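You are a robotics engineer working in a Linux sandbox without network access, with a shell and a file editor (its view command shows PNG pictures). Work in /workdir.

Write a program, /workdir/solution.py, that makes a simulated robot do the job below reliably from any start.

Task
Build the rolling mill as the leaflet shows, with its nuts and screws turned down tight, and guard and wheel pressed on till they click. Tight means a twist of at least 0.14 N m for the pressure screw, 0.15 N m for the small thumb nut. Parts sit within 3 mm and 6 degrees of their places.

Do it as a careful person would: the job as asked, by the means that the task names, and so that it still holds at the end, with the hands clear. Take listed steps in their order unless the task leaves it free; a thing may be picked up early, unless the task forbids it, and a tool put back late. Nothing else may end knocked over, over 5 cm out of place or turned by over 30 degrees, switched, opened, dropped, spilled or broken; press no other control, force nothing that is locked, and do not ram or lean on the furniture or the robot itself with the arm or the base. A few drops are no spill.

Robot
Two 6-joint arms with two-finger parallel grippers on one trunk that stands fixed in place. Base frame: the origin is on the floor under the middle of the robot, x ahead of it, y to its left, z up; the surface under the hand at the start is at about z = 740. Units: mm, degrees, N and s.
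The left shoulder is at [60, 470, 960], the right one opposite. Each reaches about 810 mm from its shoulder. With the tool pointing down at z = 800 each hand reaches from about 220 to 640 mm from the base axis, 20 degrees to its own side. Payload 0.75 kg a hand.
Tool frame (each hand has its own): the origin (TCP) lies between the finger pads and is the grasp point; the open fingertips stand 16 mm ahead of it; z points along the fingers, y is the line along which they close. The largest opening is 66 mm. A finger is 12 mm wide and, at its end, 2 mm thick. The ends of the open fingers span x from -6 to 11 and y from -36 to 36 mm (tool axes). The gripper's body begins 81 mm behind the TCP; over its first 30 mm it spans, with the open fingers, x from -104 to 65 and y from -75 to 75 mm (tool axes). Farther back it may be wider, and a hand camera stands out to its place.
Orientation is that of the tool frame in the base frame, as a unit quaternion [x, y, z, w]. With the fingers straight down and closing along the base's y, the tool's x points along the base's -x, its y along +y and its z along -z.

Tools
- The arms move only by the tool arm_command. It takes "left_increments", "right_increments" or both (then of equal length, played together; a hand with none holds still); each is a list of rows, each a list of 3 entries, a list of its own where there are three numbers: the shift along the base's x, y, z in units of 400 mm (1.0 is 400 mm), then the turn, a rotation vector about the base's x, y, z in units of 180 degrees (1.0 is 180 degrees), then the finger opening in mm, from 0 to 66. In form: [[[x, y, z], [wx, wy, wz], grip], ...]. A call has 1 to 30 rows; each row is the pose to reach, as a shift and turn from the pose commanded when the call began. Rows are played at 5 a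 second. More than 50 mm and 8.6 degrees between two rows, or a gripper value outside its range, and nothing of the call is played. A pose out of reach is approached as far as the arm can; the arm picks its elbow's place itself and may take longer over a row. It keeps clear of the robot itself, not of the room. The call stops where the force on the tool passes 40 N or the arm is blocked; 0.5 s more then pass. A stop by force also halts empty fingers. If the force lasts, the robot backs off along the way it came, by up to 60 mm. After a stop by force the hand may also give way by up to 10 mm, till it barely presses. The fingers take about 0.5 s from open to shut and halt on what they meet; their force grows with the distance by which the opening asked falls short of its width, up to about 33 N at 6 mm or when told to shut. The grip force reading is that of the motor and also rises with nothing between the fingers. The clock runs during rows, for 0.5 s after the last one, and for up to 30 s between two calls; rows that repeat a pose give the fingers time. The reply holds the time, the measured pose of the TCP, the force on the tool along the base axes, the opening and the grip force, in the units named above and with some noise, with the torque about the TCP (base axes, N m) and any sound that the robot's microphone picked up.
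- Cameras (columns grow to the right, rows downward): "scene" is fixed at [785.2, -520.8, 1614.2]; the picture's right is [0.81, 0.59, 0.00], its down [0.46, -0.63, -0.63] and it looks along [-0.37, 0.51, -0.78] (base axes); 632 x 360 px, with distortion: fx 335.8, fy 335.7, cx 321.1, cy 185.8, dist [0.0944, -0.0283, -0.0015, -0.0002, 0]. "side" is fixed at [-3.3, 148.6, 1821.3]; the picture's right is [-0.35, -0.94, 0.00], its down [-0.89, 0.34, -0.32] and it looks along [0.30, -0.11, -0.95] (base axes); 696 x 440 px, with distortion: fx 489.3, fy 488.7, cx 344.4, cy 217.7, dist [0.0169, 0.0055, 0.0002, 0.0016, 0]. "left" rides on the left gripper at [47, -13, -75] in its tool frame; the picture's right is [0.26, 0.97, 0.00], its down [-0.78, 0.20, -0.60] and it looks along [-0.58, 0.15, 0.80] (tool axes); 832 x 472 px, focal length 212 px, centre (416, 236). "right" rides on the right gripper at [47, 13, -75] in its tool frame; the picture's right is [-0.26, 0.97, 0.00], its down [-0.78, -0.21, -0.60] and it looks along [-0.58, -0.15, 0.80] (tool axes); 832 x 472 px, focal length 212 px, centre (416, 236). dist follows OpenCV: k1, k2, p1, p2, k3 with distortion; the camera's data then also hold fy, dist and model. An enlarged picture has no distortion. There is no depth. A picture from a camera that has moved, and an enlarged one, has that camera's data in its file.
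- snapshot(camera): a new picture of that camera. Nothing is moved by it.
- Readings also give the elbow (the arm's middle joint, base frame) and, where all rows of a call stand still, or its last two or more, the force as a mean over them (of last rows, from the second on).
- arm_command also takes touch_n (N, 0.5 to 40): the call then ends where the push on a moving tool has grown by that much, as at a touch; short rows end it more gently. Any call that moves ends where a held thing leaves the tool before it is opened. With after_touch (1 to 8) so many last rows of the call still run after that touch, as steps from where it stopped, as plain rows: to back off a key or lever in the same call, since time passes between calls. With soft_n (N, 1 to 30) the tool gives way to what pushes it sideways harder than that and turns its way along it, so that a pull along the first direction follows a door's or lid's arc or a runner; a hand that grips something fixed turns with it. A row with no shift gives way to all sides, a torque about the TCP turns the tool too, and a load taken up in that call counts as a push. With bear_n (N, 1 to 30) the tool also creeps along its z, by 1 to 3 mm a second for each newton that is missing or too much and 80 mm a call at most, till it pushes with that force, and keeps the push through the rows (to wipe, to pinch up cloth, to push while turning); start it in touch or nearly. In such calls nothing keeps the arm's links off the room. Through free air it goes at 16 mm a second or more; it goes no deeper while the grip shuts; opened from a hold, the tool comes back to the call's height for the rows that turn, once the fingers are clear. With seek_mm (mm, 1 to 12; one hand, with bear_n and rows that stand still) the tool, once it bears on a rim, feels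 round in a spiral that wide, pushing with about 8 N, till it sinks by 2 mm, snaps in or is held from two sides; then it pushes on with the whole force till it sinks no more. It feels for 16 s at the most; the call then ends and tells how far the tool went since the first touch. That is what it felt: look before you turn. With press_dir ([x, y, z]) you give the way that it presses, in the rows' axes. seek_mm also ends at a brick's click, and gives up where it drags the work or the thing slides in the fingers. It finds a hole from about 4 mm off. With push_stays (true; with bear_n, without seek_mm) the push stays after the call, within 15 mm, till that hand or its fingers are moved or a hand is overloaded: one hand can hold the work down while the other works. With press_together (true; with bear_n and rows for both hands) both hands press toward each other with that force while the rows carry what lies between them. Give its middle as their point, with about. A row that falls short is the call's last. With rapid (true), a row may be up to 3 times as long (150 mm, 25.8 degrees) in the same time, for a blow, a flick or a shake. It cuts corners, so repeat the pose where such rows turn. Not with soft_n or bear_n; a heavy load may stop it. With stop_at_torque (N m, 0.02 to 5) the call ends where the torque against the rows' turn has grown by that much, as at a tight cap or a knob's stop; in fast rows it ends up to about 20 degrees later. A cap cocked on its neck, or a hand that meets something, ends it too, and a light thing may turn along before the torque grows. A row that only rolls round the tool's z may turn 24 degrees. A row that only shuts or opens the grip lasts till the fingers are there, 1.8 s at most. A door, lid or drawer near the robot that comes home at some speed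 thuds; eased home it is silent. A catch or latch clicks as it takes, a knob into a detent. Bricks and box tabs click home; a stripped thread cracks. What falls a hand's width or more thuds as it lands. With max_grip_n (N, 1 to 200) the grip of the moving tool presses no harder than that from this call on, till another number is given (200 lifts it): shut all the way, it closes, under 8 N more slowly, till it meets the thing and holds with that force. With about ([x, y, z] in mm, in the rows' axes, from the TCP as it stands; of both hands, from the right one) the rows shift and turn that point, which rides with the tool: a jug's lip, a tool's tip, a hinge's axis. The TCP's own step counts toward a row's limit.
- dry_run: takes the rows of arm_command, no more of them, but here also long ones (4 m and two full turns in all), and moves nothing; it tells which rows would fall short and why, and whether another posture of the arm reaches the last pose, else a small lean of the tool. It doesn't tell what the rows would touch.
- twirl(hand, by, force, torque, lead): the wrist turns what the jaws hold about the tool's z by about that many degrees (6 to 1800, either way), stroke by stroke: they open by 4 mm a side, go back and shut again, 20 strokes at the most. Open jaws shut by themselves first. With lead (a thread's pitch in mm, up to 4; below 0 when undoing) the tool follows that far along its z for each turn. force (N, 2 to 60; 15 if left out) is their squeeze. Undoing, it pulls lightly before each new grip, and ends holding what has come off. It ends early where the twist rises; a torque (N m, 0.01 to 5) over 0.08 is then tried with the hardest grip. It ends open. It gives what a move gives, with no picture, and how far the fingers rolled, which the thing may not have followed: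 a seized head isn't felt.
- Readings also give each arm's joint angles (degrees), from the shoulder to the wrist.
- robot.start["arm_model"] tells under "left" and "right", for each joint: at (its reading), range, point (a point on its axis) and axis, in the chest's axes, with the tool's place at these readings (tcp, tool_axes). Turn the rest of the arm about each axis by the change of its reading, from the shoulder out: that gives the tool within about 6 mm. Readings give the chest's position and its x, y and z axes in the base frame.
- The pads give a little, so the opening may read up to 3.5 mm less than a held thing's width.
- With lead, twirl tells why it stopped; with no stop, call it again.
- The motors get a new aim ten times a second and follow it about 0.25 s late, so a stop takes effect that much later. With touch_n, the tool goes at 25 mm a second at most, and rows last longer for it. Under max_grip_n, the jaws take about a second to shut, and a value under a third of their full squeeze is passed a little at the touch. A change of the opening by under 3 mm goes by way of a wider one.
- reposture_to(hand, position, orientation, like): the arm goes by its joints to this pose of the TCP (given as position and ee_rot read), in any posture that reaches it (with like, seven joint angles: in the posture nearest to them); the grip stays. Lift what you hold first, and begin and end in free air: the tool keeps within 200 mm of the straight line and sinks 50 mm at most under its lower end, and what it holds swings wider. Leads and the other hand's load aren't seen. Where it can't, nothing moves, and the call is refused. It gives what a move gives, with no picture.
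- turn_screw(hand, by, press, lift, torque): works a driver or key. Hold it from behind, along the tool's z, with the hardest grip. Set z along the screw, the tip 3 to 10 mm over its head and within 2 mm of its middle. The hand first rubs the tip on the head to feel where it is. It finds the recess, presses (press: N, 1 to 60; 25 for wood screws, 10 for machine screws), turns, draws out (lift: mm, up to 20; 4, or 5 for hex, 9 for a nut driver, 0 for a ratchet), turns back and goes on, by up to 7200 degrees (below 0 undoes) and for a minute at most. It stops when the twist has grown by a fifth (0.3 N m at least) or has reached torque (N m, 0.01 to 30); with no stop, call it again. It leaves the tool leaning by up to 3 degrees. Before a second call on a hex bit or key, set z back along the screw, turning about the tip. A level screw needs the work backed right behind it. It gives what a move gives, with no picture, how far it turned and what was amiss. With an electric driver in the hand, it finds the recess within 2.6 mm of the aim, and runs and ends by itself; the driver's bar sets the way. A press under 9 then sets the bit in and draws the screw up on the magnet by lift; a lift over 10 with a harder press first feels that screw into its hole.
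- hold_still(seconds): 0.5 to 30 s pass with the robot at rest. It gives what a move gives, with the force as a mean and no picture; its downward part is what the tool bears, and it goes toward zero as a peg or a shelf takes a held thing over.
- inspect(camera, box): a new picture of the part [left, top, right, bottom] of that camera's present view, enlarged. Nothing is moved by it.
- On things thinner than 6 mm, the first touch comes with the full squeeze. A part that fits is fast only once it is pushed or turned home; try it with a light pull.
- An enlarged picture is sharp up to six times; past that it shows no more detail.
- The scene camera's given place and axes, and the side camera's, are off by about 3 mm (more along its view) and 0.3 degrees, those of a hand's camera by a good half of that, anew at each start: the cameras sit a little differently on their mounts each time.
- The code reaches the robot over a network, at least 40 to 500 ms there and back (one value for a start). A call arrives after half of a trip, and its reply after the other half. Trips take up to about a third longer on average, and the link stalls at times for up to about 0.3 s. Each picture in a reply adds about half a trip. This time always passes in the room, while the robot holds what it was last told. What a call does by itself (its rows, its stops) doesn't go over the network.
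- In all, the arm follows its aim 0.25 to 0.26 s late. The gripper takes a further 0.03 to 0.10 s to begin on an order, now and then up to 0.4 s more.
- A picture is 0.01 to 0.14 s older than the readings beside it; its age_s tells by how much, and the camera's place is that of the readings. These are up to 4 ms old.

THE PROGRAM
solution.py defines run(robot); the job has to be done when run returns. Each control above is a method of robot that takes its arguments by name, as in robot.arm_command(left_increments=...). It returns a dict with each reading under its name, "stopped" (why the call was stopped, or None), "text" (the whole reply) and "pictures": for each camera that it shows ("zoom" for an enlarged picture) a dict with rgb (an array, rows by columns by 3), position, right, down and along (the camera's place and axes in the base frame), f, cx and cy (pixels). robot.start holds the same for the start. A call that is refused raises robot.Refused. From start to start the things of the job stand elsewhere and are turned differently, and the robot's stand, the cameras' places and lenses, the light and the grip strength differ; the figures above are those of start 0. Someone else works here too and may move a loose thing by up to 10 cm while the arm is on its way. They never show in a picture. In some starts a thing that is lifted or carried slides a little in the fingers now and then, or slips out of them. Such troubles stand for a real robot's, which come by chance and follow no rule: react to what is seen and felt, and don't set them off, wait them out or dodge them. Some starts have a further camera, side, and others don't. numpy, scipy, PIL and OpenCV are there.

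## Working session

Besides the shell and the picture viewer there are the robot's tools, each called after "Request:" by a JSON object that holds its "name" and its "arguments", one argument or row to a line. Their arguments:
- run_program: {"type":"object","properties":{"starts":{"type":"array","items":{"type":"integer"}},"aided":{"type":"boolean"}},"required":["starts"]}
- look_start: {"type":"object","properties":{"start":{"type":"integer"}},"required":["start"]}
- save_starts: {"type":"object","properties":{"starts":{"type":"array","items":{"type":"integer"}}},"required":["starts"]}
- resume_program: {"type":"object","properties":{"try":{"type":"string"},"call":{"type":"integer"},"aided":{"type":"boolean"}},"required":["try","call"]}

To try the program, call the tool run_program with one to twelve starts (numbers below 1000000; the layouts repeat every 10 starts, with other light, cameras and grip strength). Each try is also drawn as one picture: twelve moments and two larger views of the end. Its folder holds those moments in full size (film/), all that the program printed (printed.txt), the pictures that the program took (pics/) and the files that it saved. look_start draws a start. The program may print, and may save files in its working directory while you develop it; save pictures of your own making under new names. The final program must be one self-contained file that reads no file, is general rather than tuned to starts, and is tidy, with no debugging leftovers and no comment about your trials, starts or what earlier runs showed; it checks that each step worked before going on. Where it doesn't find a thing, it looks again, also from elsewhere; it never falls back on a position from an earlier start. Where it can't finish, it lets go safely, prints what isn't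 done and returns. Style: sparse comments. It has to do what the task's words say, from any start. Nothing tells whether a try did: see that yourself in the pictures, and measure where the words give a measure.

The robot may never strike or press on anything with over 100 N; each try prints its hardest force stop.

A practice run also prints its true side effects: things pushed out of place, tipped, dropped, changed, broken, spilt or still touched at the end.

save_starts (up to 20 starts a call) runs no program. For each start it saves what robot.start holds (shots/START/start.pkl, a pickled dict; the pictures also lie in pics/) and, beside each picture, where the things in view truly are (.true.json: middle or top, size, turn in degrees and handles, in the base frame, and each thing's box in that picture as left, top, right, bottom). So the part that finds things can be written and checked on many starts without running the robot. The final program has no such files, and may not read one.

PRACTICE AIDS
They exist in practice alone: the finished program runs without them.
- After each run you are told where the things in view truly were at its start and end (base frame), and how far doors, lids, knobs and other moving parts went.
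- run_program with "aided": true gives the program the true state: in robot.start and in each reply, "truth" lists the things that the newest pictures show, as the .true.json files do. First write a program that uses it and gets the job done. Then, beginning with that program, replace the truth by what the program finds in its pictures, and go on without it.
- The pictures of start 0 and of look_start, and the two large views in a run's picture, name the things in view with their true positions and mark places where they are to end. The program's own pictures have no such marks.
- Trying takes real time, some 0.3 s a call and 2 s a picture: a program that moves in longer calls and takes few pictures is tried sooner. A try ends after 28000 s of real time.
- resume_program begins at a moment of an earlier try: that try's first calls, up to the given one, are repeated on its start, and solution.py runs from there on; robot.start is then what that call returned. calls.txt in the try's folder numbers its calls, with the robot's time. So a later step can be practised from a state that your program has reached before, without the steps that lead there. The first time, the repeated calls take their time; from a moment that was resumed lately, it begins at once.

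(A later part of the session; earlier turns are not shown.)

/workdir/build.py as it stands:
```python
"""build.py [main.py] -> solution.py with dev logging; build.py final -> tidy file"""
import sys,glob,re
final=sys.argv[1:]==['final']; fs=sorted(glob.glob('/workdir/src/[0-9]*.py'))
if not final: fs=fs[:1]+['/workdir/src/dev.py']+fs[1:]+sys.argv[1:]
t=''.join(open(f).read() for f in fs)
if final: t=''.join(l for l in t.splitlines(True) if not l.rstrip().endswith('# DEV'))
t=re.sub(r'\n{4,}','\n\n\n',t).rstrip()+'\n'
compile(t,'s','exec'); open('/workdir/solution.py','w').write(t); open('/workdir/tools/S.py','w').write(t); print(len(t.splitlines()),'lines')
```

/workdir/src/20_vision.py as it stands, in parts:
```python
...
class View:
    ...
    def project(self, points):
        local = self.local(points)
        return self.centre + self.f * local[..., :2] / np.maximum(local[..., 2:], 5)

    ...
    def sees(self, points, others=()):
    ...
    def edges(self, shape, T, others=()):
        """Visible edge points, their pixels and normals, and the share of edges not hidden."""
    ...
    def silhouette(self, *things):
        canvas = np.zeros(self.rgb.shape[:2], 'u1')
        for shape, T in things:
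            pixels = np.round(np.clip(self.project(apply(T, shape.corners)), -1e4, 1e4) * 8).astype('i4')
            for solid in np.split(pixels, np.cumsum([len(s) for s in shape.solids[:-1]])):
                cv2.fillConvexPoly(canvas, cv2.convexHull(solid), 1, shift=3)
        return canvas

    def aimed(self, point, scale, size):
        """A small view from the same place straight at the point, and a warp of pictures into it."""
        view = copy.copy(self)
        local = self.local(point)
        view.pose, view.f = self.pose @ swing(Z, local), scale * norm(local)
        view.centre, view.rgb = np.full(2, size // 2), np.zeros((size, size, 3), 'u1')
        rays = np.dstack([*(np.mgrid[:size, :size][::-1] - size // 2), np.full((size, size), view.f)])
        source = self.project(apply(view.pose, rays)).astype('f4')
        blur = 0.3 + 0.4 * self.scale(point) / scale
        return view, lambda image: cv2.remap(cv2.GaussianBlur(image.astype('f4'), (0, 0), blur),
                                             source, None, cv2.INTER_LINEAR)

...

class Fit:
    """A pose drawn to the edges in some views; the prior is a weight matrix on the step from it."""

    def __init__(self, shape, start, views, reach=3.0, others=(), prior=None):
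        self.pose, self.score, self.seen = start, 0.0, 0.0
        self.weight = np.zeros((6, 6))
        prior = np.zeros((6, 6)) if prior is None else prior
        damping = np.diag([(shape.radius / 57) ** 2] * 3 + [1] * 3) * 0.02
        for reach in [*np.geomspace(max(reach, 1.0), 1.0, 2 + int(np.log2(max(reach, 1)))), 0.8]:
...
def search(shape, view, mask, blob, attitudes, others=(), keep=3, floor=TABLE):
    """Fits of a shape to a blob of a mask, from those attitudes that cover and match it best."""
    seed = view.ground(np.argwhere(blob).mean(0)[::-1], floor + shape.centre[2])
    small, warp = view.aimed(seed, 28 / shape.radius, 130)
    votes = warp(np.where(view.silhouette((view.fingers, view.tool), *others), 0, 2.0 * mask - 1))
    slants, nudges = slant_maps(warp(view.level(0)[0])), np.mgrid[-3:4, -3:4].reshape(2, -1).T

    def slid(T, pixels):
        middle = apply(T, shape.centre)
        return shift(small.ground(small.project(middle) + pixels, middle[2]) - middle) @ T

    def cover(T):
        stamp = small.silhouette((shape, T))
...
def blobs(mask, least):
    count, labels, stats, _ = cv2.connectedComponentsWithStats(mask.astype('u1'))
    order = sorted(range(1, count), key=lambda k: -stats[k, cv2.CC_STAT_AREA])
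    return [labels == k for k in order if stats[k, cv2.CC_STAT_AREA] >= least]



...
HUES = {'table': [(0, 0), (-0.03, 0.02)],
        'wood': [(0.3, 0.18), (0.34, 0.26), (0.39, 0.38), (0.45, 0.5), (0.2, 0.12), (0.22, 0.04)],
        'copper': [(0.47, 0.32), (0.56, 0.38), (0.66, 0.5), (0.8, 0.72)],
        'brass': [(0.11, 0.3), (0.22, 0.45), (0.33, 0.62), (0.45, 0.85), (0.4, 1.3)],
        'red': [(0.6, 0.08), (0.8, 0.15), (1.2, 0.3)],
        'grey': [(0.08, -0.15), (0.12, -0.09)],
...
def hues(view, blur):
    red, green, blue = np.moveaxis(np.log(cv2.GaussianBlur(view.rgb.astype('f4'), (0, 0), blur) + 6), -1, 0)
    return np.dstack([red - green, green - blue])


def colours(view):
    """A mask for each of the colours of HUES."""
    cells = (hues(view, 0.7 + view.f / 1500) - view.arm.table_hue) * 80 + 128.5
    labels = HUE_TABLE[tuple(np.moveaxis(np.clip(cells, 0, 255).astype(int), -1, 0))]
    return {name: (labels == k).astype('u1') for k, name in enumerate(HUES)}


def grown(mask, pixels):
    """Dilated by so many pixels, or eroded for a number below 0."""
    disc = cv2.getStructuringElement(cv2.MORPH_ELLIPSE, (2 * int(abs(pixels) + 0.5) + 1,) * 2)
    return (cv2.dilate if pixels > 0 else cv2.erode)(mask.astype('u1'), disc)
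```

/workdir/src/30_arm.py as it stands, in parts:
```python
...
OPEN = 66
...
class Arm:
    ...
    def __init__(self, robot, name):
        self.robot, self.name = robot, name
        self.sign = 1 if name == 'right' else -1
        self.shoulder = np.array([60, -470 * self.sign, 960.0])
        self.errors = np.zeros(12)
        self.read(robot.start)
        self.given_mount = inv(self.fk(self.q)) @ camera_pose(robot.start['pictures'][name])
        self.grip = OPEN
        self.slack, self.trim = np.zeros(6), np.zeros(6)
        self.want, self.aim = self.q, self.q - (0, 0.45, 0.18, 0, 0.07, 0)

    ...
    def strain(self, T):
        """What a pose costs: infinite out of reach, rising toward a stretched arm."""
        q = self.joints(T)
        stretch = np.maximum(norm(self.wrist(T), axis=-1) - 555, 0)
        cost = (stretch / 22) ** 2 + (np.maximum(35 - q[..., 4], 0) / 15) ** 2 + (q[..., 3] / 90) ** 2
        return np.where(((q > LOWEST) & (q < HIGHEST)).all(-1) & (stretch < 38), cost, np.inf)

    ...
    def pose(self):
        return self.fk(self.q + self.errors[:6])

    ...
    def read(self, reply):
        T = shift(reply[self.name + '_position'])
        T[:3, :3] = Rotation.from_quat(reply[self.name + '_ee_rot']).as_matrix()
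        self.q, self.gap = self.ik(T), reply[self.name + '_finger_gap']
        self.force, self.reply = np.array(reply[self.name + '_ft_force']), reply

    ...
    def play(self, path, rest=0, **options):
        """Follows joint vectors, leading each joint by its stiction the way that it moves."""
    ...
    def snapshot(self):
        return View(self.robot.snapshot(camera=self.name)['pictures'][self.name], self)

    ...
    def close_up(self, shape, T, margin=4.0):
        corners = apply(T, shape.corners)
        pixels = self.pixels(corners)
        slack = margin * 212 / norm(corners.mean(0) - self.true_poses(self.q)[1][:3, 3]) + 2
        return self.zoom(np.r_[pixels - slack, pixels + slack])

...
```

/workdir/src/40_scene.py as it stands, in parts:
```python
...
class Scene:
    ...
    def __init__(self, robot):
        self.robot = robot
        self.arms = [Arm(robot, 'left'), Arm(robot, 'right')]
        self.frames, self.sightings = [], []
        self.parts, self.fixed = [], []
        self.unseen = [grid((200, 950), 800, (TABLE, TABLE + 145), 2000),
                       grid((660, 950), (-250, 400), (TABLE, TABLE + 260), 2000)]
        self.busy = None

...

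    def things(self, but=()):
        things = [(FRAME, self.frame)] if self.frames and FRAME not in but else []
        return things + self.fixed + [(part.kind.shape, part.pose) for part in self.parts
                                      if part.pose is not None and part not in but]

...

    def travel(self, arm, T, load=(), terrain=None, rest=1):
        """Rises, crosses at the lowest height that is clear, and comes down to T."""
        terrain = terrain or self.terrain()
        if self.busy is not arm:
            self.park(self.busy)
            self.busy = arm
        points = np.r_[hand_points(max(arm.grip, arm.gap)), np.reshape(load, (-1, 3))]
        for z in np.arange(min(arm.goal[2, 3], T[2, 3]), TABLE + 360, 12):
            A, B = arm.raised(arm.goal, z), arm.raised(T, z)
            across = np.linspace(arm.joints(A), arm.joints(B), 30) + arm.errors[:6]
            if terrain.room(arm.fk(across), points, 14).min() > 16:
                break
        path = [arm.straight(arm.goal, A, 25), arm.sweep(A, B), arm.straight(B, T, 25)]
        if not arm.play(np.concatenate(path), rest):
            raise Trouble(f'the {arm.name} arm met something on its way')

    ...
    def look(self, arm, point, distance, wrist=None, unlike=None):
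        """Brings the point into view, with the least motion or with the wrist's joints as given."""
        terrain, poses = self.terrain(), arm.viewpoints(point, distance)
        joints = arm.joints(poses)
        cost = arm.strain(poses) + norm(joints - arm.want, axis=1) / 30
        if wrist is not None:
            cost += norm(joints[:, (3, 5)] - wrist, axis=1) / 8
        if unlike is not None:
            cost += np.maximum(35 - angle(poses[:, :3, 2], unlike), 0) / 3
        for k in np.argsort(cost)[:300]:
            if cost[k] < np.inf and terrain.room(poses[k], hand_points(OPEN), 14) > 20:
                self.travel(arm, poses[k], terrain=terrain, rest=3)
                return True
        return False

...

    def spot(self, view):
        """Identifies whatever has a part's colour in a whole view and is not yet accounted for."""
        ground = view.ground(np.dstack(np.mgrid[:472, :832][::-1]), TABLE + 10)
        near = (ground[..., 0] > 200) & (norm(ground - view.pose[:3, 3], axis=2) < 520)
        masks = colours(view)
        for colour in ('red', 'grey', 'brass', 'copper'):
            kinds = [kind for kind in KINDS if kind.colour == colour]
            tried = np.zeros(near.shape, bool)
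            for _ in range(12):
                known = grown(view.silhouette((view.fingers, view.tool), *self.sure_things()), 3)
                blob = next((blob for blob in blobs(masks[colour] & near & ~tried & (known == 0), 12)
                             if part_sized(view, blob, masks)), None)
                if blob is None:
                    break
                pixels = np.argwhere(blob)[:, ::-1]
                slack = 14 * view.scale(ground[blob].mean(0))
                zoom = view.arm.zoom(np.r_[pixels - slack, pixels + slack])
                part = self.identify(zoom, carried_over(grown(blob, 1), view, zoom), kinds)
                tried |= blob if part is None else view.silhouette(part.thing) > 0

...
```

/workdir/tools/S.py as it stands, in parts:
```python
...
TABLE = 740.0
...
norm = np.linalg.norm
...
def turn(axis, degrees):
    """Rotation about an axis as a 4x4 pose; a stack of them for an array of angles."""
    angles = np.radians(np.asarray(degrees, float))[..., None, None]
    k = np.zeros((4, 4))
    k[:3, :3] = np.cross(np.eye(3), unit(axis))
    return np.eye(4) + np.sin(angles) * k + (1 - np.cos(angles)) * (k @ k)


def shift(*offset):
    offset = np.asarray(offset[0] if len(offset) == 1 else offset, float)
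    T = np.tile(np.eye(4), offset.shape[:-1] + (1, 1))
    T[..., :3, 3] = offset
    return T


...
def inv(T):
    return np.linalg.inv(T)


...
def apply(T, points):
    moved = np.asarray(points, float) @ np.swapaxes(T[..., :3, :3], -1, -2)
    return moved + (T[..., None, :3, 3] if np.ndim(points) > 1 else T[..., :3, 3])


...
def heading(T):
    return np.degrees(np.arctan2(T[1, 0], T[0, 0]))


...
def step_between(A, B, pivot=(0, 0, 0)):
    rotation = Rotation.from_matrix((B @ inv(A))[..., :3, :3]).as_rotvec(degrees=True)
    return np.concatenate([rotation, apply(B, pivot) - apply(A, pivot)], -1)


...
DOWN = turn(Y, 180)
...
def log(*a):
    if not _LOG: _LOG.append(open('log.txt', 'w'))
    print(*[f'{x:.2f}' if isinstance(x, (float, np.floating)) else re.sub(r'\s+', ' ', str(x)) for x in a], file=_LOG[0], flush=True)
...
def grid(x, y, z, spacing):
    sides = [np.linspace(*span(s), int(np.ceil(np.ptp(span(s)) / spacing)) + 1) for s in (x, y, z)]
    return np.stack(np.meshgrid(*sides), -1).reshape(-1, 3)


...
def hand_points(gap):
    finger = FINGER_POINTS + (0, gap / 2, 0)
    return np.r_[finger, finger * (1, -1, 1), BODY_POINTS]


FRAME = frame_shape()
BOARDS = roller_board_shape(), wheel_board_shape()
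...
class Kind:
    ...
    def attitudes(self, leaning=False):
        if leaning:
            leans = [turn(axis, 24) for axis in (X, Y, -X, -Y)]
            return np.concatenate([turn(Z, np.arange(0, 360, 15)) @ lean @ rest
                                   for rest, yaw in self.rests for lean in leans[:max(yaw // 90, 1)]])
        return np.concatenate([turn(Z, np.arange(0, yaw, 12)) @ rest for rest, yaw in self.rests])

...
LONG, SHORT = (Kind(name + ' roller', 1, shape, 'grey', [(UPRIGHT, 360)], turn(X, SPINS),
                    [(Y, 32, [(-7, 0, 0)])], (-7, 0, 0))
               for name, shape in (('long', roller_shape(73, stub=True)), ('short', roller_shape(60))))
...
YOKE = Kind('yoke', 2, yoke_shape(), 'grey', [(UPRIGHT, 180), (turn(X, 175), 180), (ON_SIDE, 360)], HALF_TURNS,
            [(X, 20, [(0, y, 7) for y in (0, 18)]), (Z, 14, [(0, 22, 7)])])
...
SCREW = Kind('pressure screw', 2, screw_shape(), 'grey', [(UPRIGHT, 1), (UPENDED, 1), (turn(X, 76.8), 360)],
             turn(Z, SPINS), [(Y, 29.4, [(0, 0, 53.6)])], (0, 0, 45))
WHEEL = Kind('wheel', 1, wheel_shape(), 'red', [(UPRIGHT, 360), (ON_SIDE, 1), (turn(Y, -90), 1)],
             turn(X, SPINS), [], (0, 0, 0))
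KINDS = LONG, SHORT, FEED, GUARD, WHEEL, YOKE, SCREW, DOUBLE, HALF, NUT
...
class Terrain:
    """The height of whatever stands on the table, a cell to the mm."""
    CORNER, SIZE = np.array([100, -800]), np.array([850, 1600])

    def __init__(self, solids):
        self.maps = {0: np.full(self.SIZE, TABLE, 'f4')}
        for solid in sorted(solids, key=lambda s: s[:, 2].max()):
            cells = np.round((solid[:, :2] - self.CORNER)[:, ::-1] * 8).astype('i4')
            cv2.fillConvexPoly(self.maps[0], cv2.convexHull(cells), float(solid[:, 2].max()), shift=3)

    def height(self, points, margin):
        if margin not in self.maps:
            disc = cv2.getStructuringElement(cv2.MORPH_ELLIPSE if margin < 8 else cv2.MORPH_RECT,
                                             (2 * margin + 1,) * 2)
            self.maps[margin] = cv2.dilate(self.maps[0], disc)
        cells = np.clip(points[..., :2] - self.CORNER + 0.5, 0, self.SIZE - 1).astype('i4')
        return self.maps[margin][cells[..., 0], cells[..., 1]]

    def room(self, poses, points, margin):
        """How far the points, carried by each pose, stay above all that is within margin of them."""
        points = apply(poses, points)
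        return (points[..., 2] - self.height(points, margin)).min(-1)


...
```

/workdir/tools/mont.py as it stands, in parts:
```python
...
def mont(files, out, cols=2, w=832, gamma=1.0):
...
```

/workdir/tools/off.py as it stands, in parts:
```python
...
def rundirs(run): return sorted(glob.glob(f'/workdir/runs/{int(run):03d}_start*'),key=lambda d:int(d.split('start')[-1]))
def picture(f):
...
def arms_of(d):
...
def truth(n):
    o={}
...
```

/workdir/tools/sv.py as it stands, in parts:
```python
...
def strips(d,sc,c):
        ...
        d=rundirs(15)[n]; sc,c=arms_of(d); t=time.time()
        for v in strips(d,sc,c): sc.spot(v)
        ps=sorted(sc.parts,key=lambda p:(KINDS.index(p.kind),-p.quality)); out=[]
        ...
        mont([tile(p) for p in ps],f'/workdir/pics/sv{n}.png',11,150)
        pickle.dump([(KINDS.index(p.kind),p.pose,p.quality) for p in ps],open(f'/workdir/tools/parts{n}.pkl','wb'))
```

View /workdir/pics/m.png

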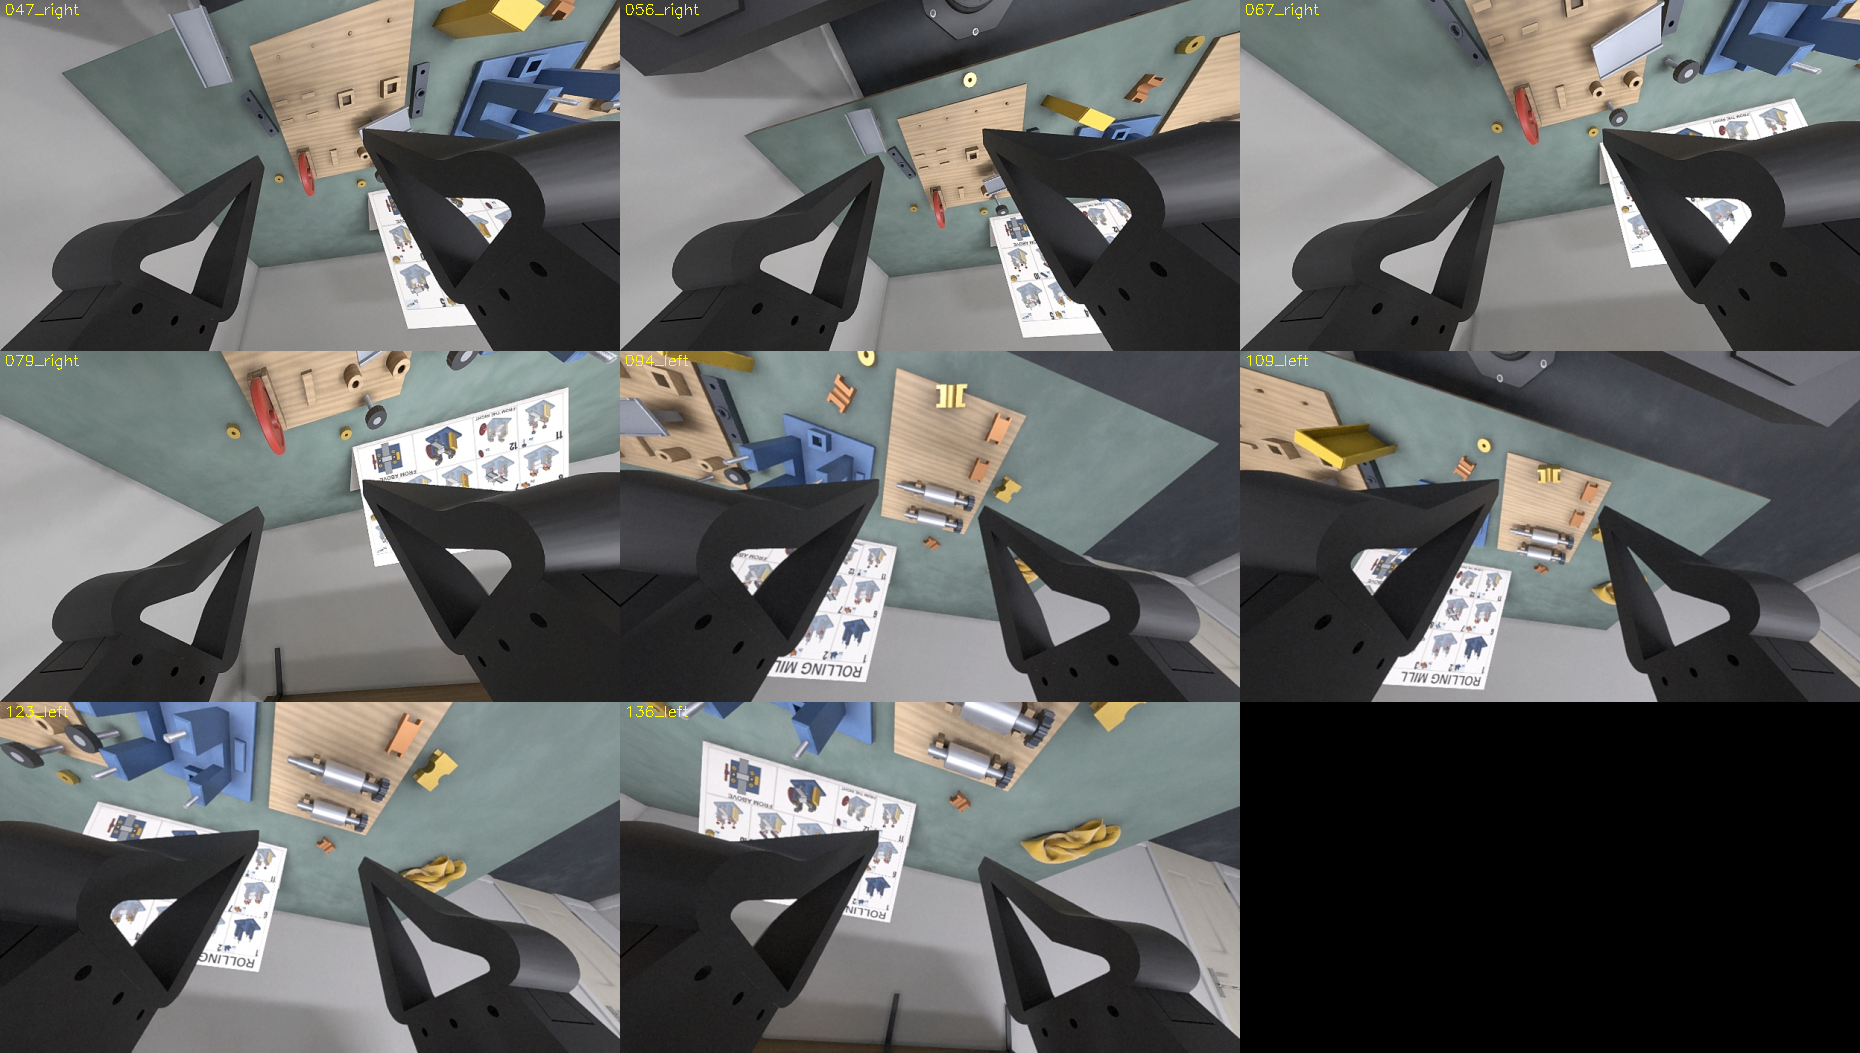

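```bash
cd /workdir; cat > src/25_finding.py <<'E'


# ---------------------------------------------------------------- telling parts apart

class Part:
    """pose is in the base frame while the part lies loose; seat, on the frame, once it is fitted."""

    def __init__(self, kind, pose, quality, view):
        self.kind, self.pose, self.quality, self.seat = kind, pose, quality, None
        ray = self.middle - view.pose[:3, 3]
        self.spread = (0.014 * norm(ray)) ** 2 * np.eye(3) + 0.04 ** 2 * np.outer(ray, ray)
        self.view = view  # DEV

    @property
    def thing(self):
        return self.kind.shape, self.pose

    @property
    def middle(self):
        return apply(self.pose, self.kind.shape.centre)

    def correct(self, offset, spread):
        gain = self.spread @ np.linalg.inv(self.spread + spread)
        self.pose, self.spread = shift(gain @ offset) @ self.pose, self.spread - gain @ self.spread

    def ground(self):
        """Draws the estimate along its line of sight to about the table's height."""
        lowest = apply(self.pose, self.kind.shape.corners)[:, 2].min()
        self.correct(Z * (TABLE + 6 - lowest), np.diag([1e6, 1e6, 36]))

    def same_as(self, other):
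        gap = other.middle - self.middle
        spread = self.spread + other.spread + (self.kind.shape.radius / 8) ** 2 * np.eye(3)
        return self.kind.colour == other.kind.colour and gap @ np.linalg.solve(spread, gap) < 11


def likeness(kind, fit, view, mask, others):
    """0 to 1: the edges match, the colour fills the outline, and it stops there."""
    if not fit.score or apply(fit.pose, kind.shape.corners)[:, 2].min() < TABLE - 14:
        return 0.0
    scale = view.scale(apply(fit.pose, kind.shape.centre))
    body = view.silhouette((kind.shape, fit.pose))
    free = view.uncovered(others)
    inside = (body > 0) & free
    around = (grown(body, 3.5 * scale) > grown(body, scale)) & free
    if not inside.any() or not around.any():
        return 0.0
    fit.info = (fit.score, mask[inside].mean(), mask[around].mean(), fit.seen)  # DEV
    return fit.score * np.sqrt(mask[inside].mean()) * (1 - mask[around].mean()) * min(fit.seen / 0.85, 1)


def blob_area(view, blob):
    return blob.sum() / view.scale(view.ground(np.argwhere(blob).mean(0)[::-1], TABLE + 15)) ** 2


def part_sized(view, blob, masks):
    if not 90 < blob_area(view, blob) < 14000 or not grown(blob, -1).any():
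        return False
    return (masks['table'] | masks['wood'])[grown(blob, 4) > grown(blob, 1)].mean() > 0.25


def recognise(view, mask, blob, kinds, others):
    """The part that accounts best for a blob: lying flat or, failing that, leaning on something."""
    kinds = [kind for kind in kinds if blob_area(view, blob) > 0.25 * kind.shape.radius ** 2]
    found = []
    for leaning in (False, True):
        for kind in kinds:
            for fit in search(kind.shape, view, mask, blob, kind.attitudes(leaning), others, 3, TABLE + 5):
                share = view.silhouette((kind.shape, fit.pose))[blob].mean()
                found.append((likeness(kind, fit, view, mask, others), share ** 0.3, kind, fit))
        quality, _, kind, fit = max(found, key=lambda f: f[0] * f[1], default=(0, 0, None, None))
        if not 0.25 < quality < 0.58:
            break
    log('  rec', leaning, [(f[2].name[:6], round(float(f[0]), 2)) for f in sorted(found, key=lambda f: -f[0] * f[1])[:5]], np.array(getattr(fit, 'info', 0)))  # DEV
    return Part(kind, fit.pose, quality, view) if quality > 0.4 else None


def roller_kind(view, pose):
    """The two rollers differ only by the long one's end; None where that is out of sight."""
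    points = apply(pose, grid((66, 84), 1, 1, 2))
    if view.sees(points).mean() < 0.6:
        return None
    columns, rows = np.round(view.project(points[view.sees(points)])).astype(int).T
    return LONG if colours(view)['grey'][rows, columns].mean() > 0.5 else SHORT


def carried_over(mask, view, zoom):
    """A mask of a whole view, as it lies in an enlarged part of it."""
    factor = zoom.f / view.f
    warp = np.c_[factor * np.eye(2), zoom.centre - factor * view.centre]
    return cv2.warpAffine(mask.astype('u1'), warp, zoom.rgb.shape[1::-1]) > 0
E
cat > src/35_terrain.py <<'E'


# ---------------------------------------------------------------- room to move

CORNER, EXTENT = np.array([100, -800]), np.array([852, 1600])
CELL = 4
CELLS = np.dstack(np.mgrid[:EXTENT[0]:CELL, :EXTENT[1]:CELL]) + CORNER + CELL / 2


def footprint(canvas, points, value, cell=1):
    cells = np.round(((points[:, :2] - CORNER) / cell)[:, ::-1] * 8).astype('i4')
    cv2.fillConvexPoly(canvas, cv2.convexHull(cells), float(value), shift=3)


def sample(chart, points):
    """What a chart of the table, of any fineness, holds under the points."""
    cells = (points[..., :2] - CORNER + 0.5) * (len(chart) / EXTENT[0])
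    cells = np.clip(cells, 0, np.array(chart.shape) - 1).astype('i4')
    return chart[cells[..., 0], cells[..., 1]]


class Terrain:
    """The height of whatever stands on the table, a cell to the mm."""

    def __init__(self, backdrop, things):
        heights = np.full(EXTENT, TABLE, 'f4')
        solids = [apply(T, solid) for shape, T in things for solid in shape.solids]
        for solid in sorted(solids, key=lambda s: s[:, 2].max()):
            footprint(heights, solid, solid[:, 2].max())
        self.maps = {0: np.maximum(heights, backdrop.repeat(CELL, 0).repeat(CELL, 1))}

    def height(self, points, margin):
        if margin not in self.maps:
            disc = cv2.getStructuringElement(cv2.MORPH_ELLIPSE if margin < 8 else cv2.MORPH_RECT,
                                             (2 * margin + 1,) * 2)
            self.maps[margin] = cv2.dilate(self.maps[0], disc)
        return sample(self.maps[margin], points)

    def room(self, poses, points, margin):
        """How far the points, carried by each pose, stay above all that is within margin of them."""
        points = apply(poses.astype('f4'), points.astype('f4'))
        return (points[..., 2] - self.height(points, margin)).min(-1)


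def charted(views, colour, z):
    """For each cell of the table, the share of the views of it that show that colour."""
    points = np.dstack([CELLS, np.full(CELLS.shape[:2], z)])
    votes, weights = np.zeros((2, *CELLS.shape[:2]))
    for view in views:
        pixels = view.project(points).astype('f4')
        mask, seen = (cv2.remap(m.astype('u1'), pixels, None, cv2.INTER_NEAREST)
                      for m in (colours(view)[colour], view.uncovered(margin=4)))
        weight = seen * (300 / norm(points - view.pose[:3, 3], axis=2)) ** 4
        votes, weights = votes + weight * mask, weights + weight
    return votes / (weights + 0.02)
E
cat > src/42_survey.py <<'E'

    def spot(self, view, within=520):
        """Identifies whatever has a part's colour in a whole view and is not yet accounted for."""
        ground = view.ground(np.dstack(np.mgrid[:472, :832][::-1]), TABLE + 10)
        near = (ground[..., 0] > 200) & (norm(ground - view.pose[:3, 3], axis=2) < within)
        masks = colours(view)
        for colour in ('red', 'grey', 'dark', 'brass', 'copper'):
            kinds = [SCREW, YOKE] if colour == 'dark' else [k for k in KINDS if k.colour == colour]
            tried = np.zeros(near.shape, bool)
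            for _ in range(12):
                open_to = near & ~tried & view.uncovered(self.sure_things(), 3)
                blob = next((b for b in blobs(masks[colour] & open_to, 12) if part_sized(view, b, masks)), None)
                if blob is None:
                    break
                pixels = np.argwhere(blob)[:, ::-1]
                slack = 14 * view.scale(ground[blob].mean(0))
                zoom = view.arm.zoom(np.r_[pixels - slack, pixels + slack])
                part = self.identify(zoom, colour, carried_over(grown(blob, 1), view, zoom), kinds)
                tried |= blob if part is None else view.silhouette(part.thing) > 0
                if part:
                    self.enter(part)

    def sure_things(self):
        return self.things(but=[part for part in self.parts if part.quality < 0.58], boards=False)

    def identify(self, view, colour, region, kinds):
        others, mask = self.sure_things(), colours(view)[colour]
        blob = (mask > 0) & region & view.uncovered(others)
        part = recognise(view, mask, blob, kinds, others) if blob.sum() > 50 else None
        if part is None or view.silhouette(part.thing)[blob].mean() < 0.1:
            return None
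        if part.kind in (LONG, SHORT):
            part.kind = roller_kind(view.arm.close_up(LONG.shape, part.pose), part.pose)
        return part if part.kind else None

    def enter(self, part):
        """Adds a sighting to the parts, as a new one or as a second view of a known one."""
        rivals = [other for other in self.parts if other.same_as(part)]
        if any(other.seat is not None for other in rivals):
            return
        if not rivals:
            part.ground()
        best = max(rivals + [part], key=lambda p: p.quality)
        for other in rivals + [part]:
            if other is not best and other.kind is best.kind:
                best.correct(other.middle - best.middle, other.spread)
        self.parts = [other for other in self.parts if other not in rivals] + [best]

    def missing(self):
        """Keeps the likeliest parts of each kind, and names the kinds of which some are not found."""
        self.parts = [part for kind in KINDS for part in
                      sorted((p for p in self.parts if p.kind is kind), key=lambda p: -p.quality)[:kind.count]]
        return [kind for kind in KINDS
                if sum(p.kind is kind and p.quality > 0.47 for p in self.parts) < kind.count]

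    def overview(self, arm, x, y, pitch, yaw=0):
        T = shift(x, -y * arm.sign, TABLE + 255) @ turn(Z, yaw * arm.sign) @ turn(Y, -pitch) @ DOWN
        if arm.strain(T) == np.inf:
            return
        self.travel(arm, T, opening=OPEN, rest=2)
        view = arm.snapshot()
        if arm.table_hue is None:
            arm.table_hue = table_hue(view)
        self.overviews.append(view)
        self.spot(view)

    def survey(self):
        for arm in self.arms[::-1]:
            for x, pitch in ((400, 0), (255, 0), (490, 14), (500, 32)):
                self.overview(arm, x, 270, pitch)
        self.chart()
        self.seek()
        self.chart()

    def seek(self):
        """Looks from more and more places until every part is accounted for."""
        places = [(400, 270, 0), (255, 270, 0), (470, 270, 14), (480, 270, 32), (330, 90, 5, 40),
                  (440, 110, 25, 40), (270, 470, 0), (440, 470, 8), (540, 450, 25), (250, 90, 0, 40),
                  (380, 300, 10, 60), (380, 300, 10, -60)]
        for place, arm in itertools.product(places[4:] + places[:4], self.arms):
            if not self.missing():
                return
            self.overview(arm, *place)

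    def chart(self):
        """Works out the boards' places, the table's extent, and what else stands on it."""
        wood = charted(self.overviews, 'wood', TABLE + 8) > 0.3
        outlines = [cv2.minAreaRect(CELLS[blob].astype('f4')) for blob in blobs(grown(grown(wood, -2), 2), 1200)[:3]]
        poses = [shift(*centre, TABLE) @ turn(Z, slant + k * 90) for centre, _, slant in outlines for k in range(4)]
        self.boards = []
        for shape, kind, holder in zip(BOARDS, (LONG, WHEEL), ((35, 5, 33), (90, -92, 56))):
            for part in [part for part in self.parts if part.kind is kind][:bool(poses)]:
                T = min(poses, key=lambda T: norm(apply(T, holder) - part.middle))
                views = sorted(self.overviews, key=lambda v: -v.edges(shape, T)[3] * v.scale(T[:3, 3]))
                fit = Fit(shape, T, views[:1], 14, self.things(boards=False), prior=ON_TABLE)
                log('board', fit.score, fit.seen, step_between(T, fit.pose), fit.pose[:3, 3], heading(fit.pose))  # DEV
                self.boards.append((shape, levelled(fit.pose)))
        clear = ((charted(self.overviews, 'table', TABLE) > 0.2) | wood).astype('u1')
        for shape, T in self.things():
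            footprint(clear, apply(T, shape.corners), 1, CELL)
        top = np.zeros_like(clear)
        footprint(top, CELLS[blobs(grown(clear, -2), 1)[0]], 1, CELL)
        self.inland = CELL * cv2.distanceTransform(grown(top, 1), cv2.DIST_L2, 5)
        unknown = grown(grown((top.cumsum(0) > 3) & (clear == 0), -7), 7)
        rise = np.zeros(unknown.shape, 'f4')
        for k in range(1, len(rise)):
            rise[k] = unknown[k] * np.clip(rise[k - 1] + 1.8 * CELL, 15, 260)
        self.backdrop = TABLE + rise


def levelled(T):
    return shift(*T[:2, 3], TABLE) @ turn(Z, heading(T))


def table_hue(view):
    ground = view.ground(np.dstack(np.mgrid[:472, :832][::-1]), TABLE)
    shades = hues(view, 1)[view.uncovered(margin=4) & (abs(ground[..., :2] - (480, 0)) < (140, 560)).all(2)]
    return np.median(shades[(shades[:, 0] < 0.03) & (shades[:, 1] > -0.12)], 0)


def blue(view):
    red, green, blue = np.moveaxis(np.log(cv2.GaussianBlur(view.rgb, (0, 0), 1.0) + 6.0), -1, 0)
    return ((blue - red > 0.3) & (blue - green > 0.12)).astype('f4')
E
python3 - <<'E'
p='/workdir/src/40_scene.py'; t=open(p).read()
t=t[:t.index('    def spot(self')].rstrip()+'\n'
t=t.replace('''        self.parts, self.fixed = [], []
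        self.unseen = [grid((200, 950), 800, (TABLE, TABLE + 145), 2000),
                       grid((660, 950), (-250, 400), (TABLE, TABLE + 260), 2000)]
''','''        self.parts, self.boards, self.overviews = [], [], []
        far = (CELLS[..., 0] > 660) & (abs(CELLS[..., 1] - 75) < 325)
        self.backdrop = (TABLE + np.where(far, 260, 145 * (CELLS[..., 0] > 200))).astype('f4')
        self.inland = None
''')
t=t.replace(t[t.index('    def things(self'):t.index('    def travel(')],'''    def things(self, but=(), boards=True):
        things = [(FRAME, self.frame)] if self.frames and FRAME not in but else []
        return things + self.boards * boards + [
            (part.kind.shape, part.pose if part.seat is None else self.frame @ part.seat)
            for part in self.parts if part not in but]

    def terrain(self, but=()):
        return Terrain(self.backdrop, self.things(but))

''')
t=t.replace("def travel(self, arm, T, load=(), terrain=None, rest=1):","def travel(self, arm, T, load=(), terrain=None, opening=None, rest=1):")
t=t.replace("""        points = np.r_[hand_points(max(arm.grip, arm.gap)), np.reshape(load, (-1, 3))]
""","""        points = np.r_[hand_points(max(arm.gap, opening or 0)), np.reshape(load, (-1, 3))]
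""")
t=t.replace("""        if not arm.play(np.concatenate(path), rest):""","""        arm.grip = arm.grip if opening is None else opening
        if not arm.play(np.concatenate(path), rest):""")
t=t.replace("self.travel(arm, poses[k], terrain=terrain, rest=3)","self.travel(arm, poses[k], terrain=terrain, opening=OPEN, rest=3)")
open(p,'w').write(t)
p='/workdir/src/20_vision.py'; t=open(p).read()
t=t.replace('''    def aimed(self''','''    def uncovered(self, things=(), margin=0):
        """Where neither the fingers nor those things are in the picture."""
        return grown(self.silhouette((self.fingers, self.tool), *things), margin) == 0

    def aimed(self''')
t=t.replace("np.where(view.silhouette((view.fingers, view.tool), *others), 0, 2.0 * mask - 1)","view.uncovered(others) * (2.0 * mask - 1)")
t=t.replace('''    return {name: (labels == k).astype('u1') for k, name in enumerate(HUES)}
''','''    masks = {name: (labels == k).astype('u1') for k, name in enumerate(HUES)}
    light = cv2.GaussianBlur(view.rgb[..., 1], (0, 0), 1)
    masks['dark'] = masks['grey'] & (light < 0.85 * np.median(np.append(light[labels < 2], 100)))
    return masks
''')
t=t.replace('''class Fit:''','''ON_TABLE = np.diag([4, 4, 0, 0, 0, 0.1])


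class Fit:''')
open(p,'w').write(t)
p='/workdir/src/30_arm.py'; t=open(p).read()
t=t.replace("        self.grip = OPEN\n","        self.grip, self.table_hue = OPEN, None\n")
open(p,'w').write(t)
p='/workdir/tools/sv.py'; t=open(p).read()
t=t.replace("for v in strips(d,sc,c): sc.spot(v)","""for v in strips(d,sc,c): sc.overviews.append(v); v.arm.q=v.joints; sc.spot(v)
        sc.chart(); pickle.dump(dict(parts=[(KINDS.index(p.kind),p.pose,p.quality) for p in sc.parts],boards=[(BOARDS.index(s),T) for s,T in sc.boards],backdrop=sc.backdrop,inland=sc.inland),open(f'/workdir/tools/scene{n}.pkl','wb'))
        H=sc.terrain().maps[0]-TABLE; im=cv2.applyColorMap(np.clip(np.sqrt(H)*16,0,255).astype('u1'),cv2.COLORMAP_TURBO); im[cv2.resize(sc.inland,(1600,852))<=0]//=2; cv2.imwrite(f'/workdir/pics/ter{n}.png',im[::-1,::-1])""")
t=t[:t.rindex("        pickle.dump([(KINDS")]
open(p,'w').write(t)
E
python3 build.py mains/m4.py; export OMP_NUM_THREADS=1; (python3 tools/sv.py 0 1 2 3 4 > /tmp/a.txt &  python3 tools/sv.py 5 6 7 8 9 > /tmp/b.txt; wait); cat /tmp/a.txt /tmp/b.txt; python3 - <<'E'
import sys; sys.path.insert(0,'/workdir/tools')
from mont import mont
mont([f'/workdir/pics/ter{n}.png' for n in range(10)],'/workdir/pics/m.png',3,600)
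E
```

```text
1338 lines
0 33s long [0.5] short[0.54] feed [0.85, 0.85] guard[0.77] wheel[0.58] yoke!![0.79, 0.76, 0.56] press[0.8, 0.79] doubl[0.89, 0.68] half [0.87, 0.83, 0.8, 0.69] nut[0.87, 0.84, 0.83, 0.71] maxerr [19. 20. 21.]
1 35s long [0.53] short[0.56] feed [0.86, 0.8] guard[0.9] wheel[0.58] yoke[0.82, 0.8] press[0.7, 0.69] doubl[0.9, 0.86] half [0.91, 0.85, 0.72, 0.63] nut[0.88, 0.84, 0.83, 0.64] maxerr [13. 13. 14.]
2 41s long [0.53] short[0.55] feed !![0.9, 0.84, 0.49] guard[0.74] wheel[0.58] yoke[0.85, 0.7] press!![0.69] doubl[0.87, 0.81] half [0.89, 0.84, 0.84, 0.65] nut[0.91, 0.9, 0.8, 0.67] maxerr [13. 14. 14.]
3 36s long !![] short[0.6] feed [0.81, 0.77] guard[0.92] wheel[0.56] yoke[0.7, 0.67] press[0.65, 0.62] doubl[0.86, 0.86] half [0.83, 0.8, 0.79, 0.74] nut[0.85, 0.85, 0.85, 0.72] maxerr [12. 13. 99.]
4 45s long [0.54] short[0.61] feed [0.81, 0.74] guard[0.73] wheel[0.58] yoke[0.76, 0.72] press[0.77, 0.68] doubl[0.86, 0.86] half [0.86, 0.79, 0.79, 0.67] nut[0.88, 0.86, 0.85, 0.85] maxerr [19. 21. 23.]
5 35s long [0.52] short[0.58] feed [0.85, 0.82] guard[0.75] wheel[0.4] yoke[0.82, 0.76] press[0.73, 0.71] doubl[0.87, 0.85] half [0.78, 0.78, 0.66, 0.55] nut[0.91, 0.86, 0.83, 0.83] maxerr [12. 12. 14.]
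6 35s long [0.54] short[0.63] feed [0.87, 0.86] guard[0.55] wheel[0.57] yoke[0.73, 0.7] press!![0.74] doubl!![0.9, 0.82, 0.79] half !![0.84, 0.84, 0.82, 0.64, 0.53] nut[0.88, 0.85, 0.84, 0.83] maxerr [ 25.  29. 401.]
7 47s long [0.52] short[0.56] feed [0.84, 0.83] guard[0.85] wheel[0.55] yoke[0.77, 0.76] press[0.73, 0.67] doubl[0.93, 0.82] half [0.83, 0.83, 0.79, 0.74] nut[0.84, 0.83, 0.8, 0.65] maxerr [12. 13. 14.]
8 41s long [0.51] short[0.53] feed [0.84, 0.84] guard[0.77] wheel[0.59] yoke!![0.78, 0.72, 0.44] press[0.78, 0.62] doubl[0.87, 0.59] half [0.88, 0.83, 0.74, 0.68] nut[0.85, 0.77, 0.66, 0.41] maxerr [15. 17. 91.]
9 35s long [0.48] short[0.55] feed [0.6, 0.6] guard[0.81] wheel[0.54] yoke[0.75, 0.75] press[0.67, 0.61] doubl[0.87, 0.6] half [0.84, 0.83, 0.73, 0.65] nut[0.94, 0.91, 0.84, 0.59] maxerr [10. 10. 12.]
```

View /workdir/pics/m.png

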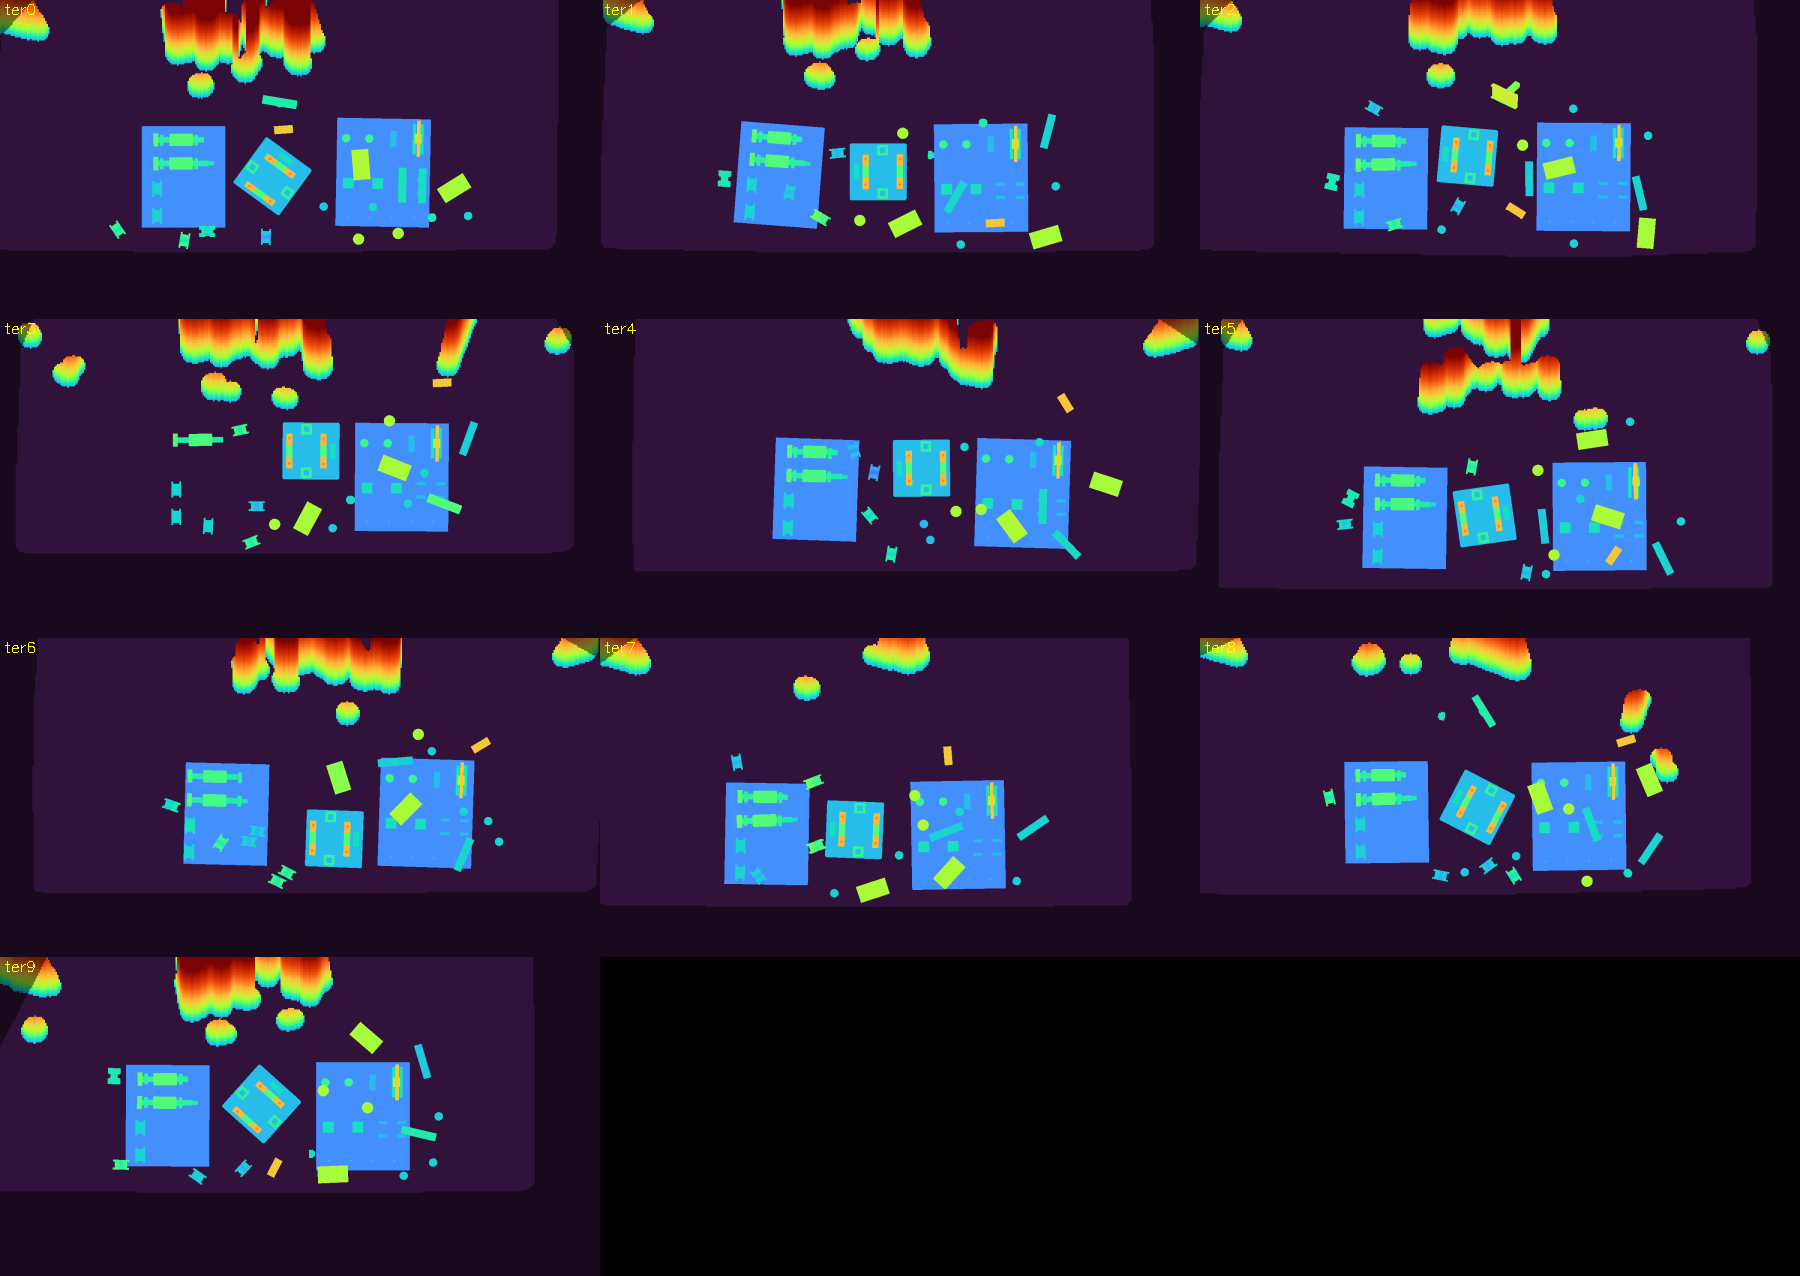

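```bash
cd /workdir; cat > tools/t11.py <<'E'
from sv import *
np.set_printoptions(linewidth=200,suppress=True,precision=1)
for n in map(int,sys.argv[1:]):
    d=rundirs(15)[n]; sc,c=arms_of(d); print(n,c['errors'][0],c['errors'][1]); 
    tr=truth(n); f=[t for t in tr if 'frame' in t['name']][0]; print(' frame err',apply(sc.frame,(-12,0,70))-f['centre'])
    for v in strips(d,sc,c):
        v.arm.q=v.joints; sc.parts=[]; sc.spot(v,420); out=[]
        for p in sc.parts:
            t=min(tr,key=lambda t:norm(p.middle-t['centre'])); e=p.middle-t['centre']
            if norm(e)<45: out.append(f"{p.kind.name[:2]}{e.round().astype(int)}")
        print(' ',v.arm.name[0],*out)
E
python3 tools/t11.py 4 6; cat runs/015_start16/log.txt | cut -c1-220
```

```text
4 [-0.   0.1  0.2 -2.4  0.2  2.2  0.1  0.  -0.  -0.9 -0.5  0.5] [-0.   0.1 -0.1 -4.2 -2.   0.7  0.1  0.1  0.   0.9 -0.7 -3.2]
 frame err [ 18.  -14.9   0. ]
  r fe[ 14 -13  -3] yo[  8 -10  -3] yo[ 11 -14 -10] pr[23 -9 -4] nu[ 18 -13   8]
  r fe[ 14 -12  -2] yo[  9 -12  -2] yo[ 15 -16  -8] pr[ 17 -12  -2] nu[ 15 -14   8]
  r yo[ 12 -19 -11] pr[ 30   5 -23] nu[  9 -16   0]
  r nu[  8 -16   0]
  l do[3 9 6] ha[ 1  8 -3] ha[ 2  8 -3] ha[ 3 10  5]
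  l do[5 8 6] ha[ 3  8 -3] ha[ 4  8 -3]
  l lo[ 5  7 -8] sh[ 6  8 -8] ha[ 1  8 -2] ha[ 3 10  5] ha[ 5  7 -3]
  l sh[ 6  8 -7] ha[ 5  7 -3]
6 [-0.   0.3  0.3 -2.9  1.3  0.7 -0.1  0.   0.  -1.5  0.   0.7] [-0.   0.6 -0.2 -6.8 -1.1  0.1 -0.  -0.  -0.   0.8  1.7 -1. ]
 frame err [ 17.4 -18.1   0. ]
  r fe[ 11 -22  -3] yo[  6 -17  -3] yo[ 13 -26  -3] nu[  5 -20   0]
  r yo[  7 -17  -3]
  r fe[ 13 -22  -3] fe[ 14 -27   4] yo[ 11 -26  -4] nu[  5 -20   0] nu[  0 -24   6]
  r fe[ 14 -27   4] fe[ 12 -21  -3] yo[ 11 -26  -4] nu[  5 -20   0] nu[  0 -24   6]
  l do[-3  8 -2] ha[-2  7 -3] ha[-4  8 -2] ha[-4  8  0] ha[-7  8  4]
  l do[-2  7  6] do[-2  6 -2] ha[-3  6 -3] ha[-3  6 -3] ha[-8  7  4]
  l lo[-2  8 -8] sh[-1  8 -8] ha[-4  9 -3] ha[-8  7 10]
  l sh[-1  9 -8]
find [0.84, 0.84, 0.84, 0.74, 0.74, 0.74]
note left 0.84 0.98 miss [0.] err [ 0. 0.13 0.3 -3.17 1.63 0.72 -0.01 0.03 -0. 0. 0. 0. ] frame [397.33 -52.06] 90.10
note left 0.84 0.94 miss [0.7 0.5] err [-0. 0.47 0.04 -2.94 1.4 1.02 -0.25 -0.04 0. -1.29 -0.43 0.85] frame [400.47 -55.71] 90.64
note left 0.81 0.84 miss [1. 0.6 0.2] err [-0. 0.45 0.02 -2.93 1.47 0.65 0.02 -0.09 -0.01 -0.27 0.66 0.58] frame [399.41 -55.43] 90.20
note left 0.84 0.97 miss [0.6 1.1 0.6 1.4] err [-0. 0.37 0.11 -2.94 1.45 0.7 -0.07 -0.03 -0.01 -0.82 0.28 0.75] frame [399.55 -54.98] 90.24
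note left 0.83 1.00 miss [0.6 1.4 0.5 1.1 0.6] err [-0. 0.27 0.31 -2.93 1.35 0.67 -0.13 0.02 0. -1.51 0.01 0.7 ] frame [399.67 -54.59] 90.24
find [0.79, 0.79, 0.74, 0.74, 0.74, 0.79]
note right 0.79 1.00 miss [0.6 1.4 0.5 1.1 0.6 0.1] err [ 1.11 0.02 0.11 -4.87 -0.37 -3.32 0.01 -0.01 -0.02 0.15 0.07 0.17] frame [398.37 -68.3 ] 91.34
note right 0.81 0.87 miss [0.6 1.4 0.5 1.1 0.6 0.4 0.3] err [ 0. 0.52 -0.21 -6.98 -1.07 0.43 0.02 0.01 -0.02 1.06 1.65 -0.55] frame [416.8 -80.66] 87.65
note right 0.78 0.98 miss [0.6 1.4 0.5 1.1 0.6 0.4 1.4 1.1] err [-0. 0.27 0.09 -6.87 -1.1 0.21 0.03 -0.03 -0.02 0.84 1.79 -0.84] frame [415.3 -81.17] 87.78
note right 0.77 0.84 miss [0.6 1.4 0.5 1.1 0.6 0.7 0.5 2. 0.9] err [-0. 0.49 -0.12 -6.88 -1.09 0.31 -0.02 -0.03 -0.02 0.98 1.71 -0.64] frame [416.14 -80.52] 87.72
note right 0.78 1.00 miss [0.6 1.4 0.5 1.1 0.6 0.9 1.1 1.9 1. 1.1] err [-0. 0.58 -0.16 -6.78 -1.06 0.1 -0.04 -0.04 -0.02 0.8 1.7 -0.96] frame [415.82 -80.14] 87.88
```

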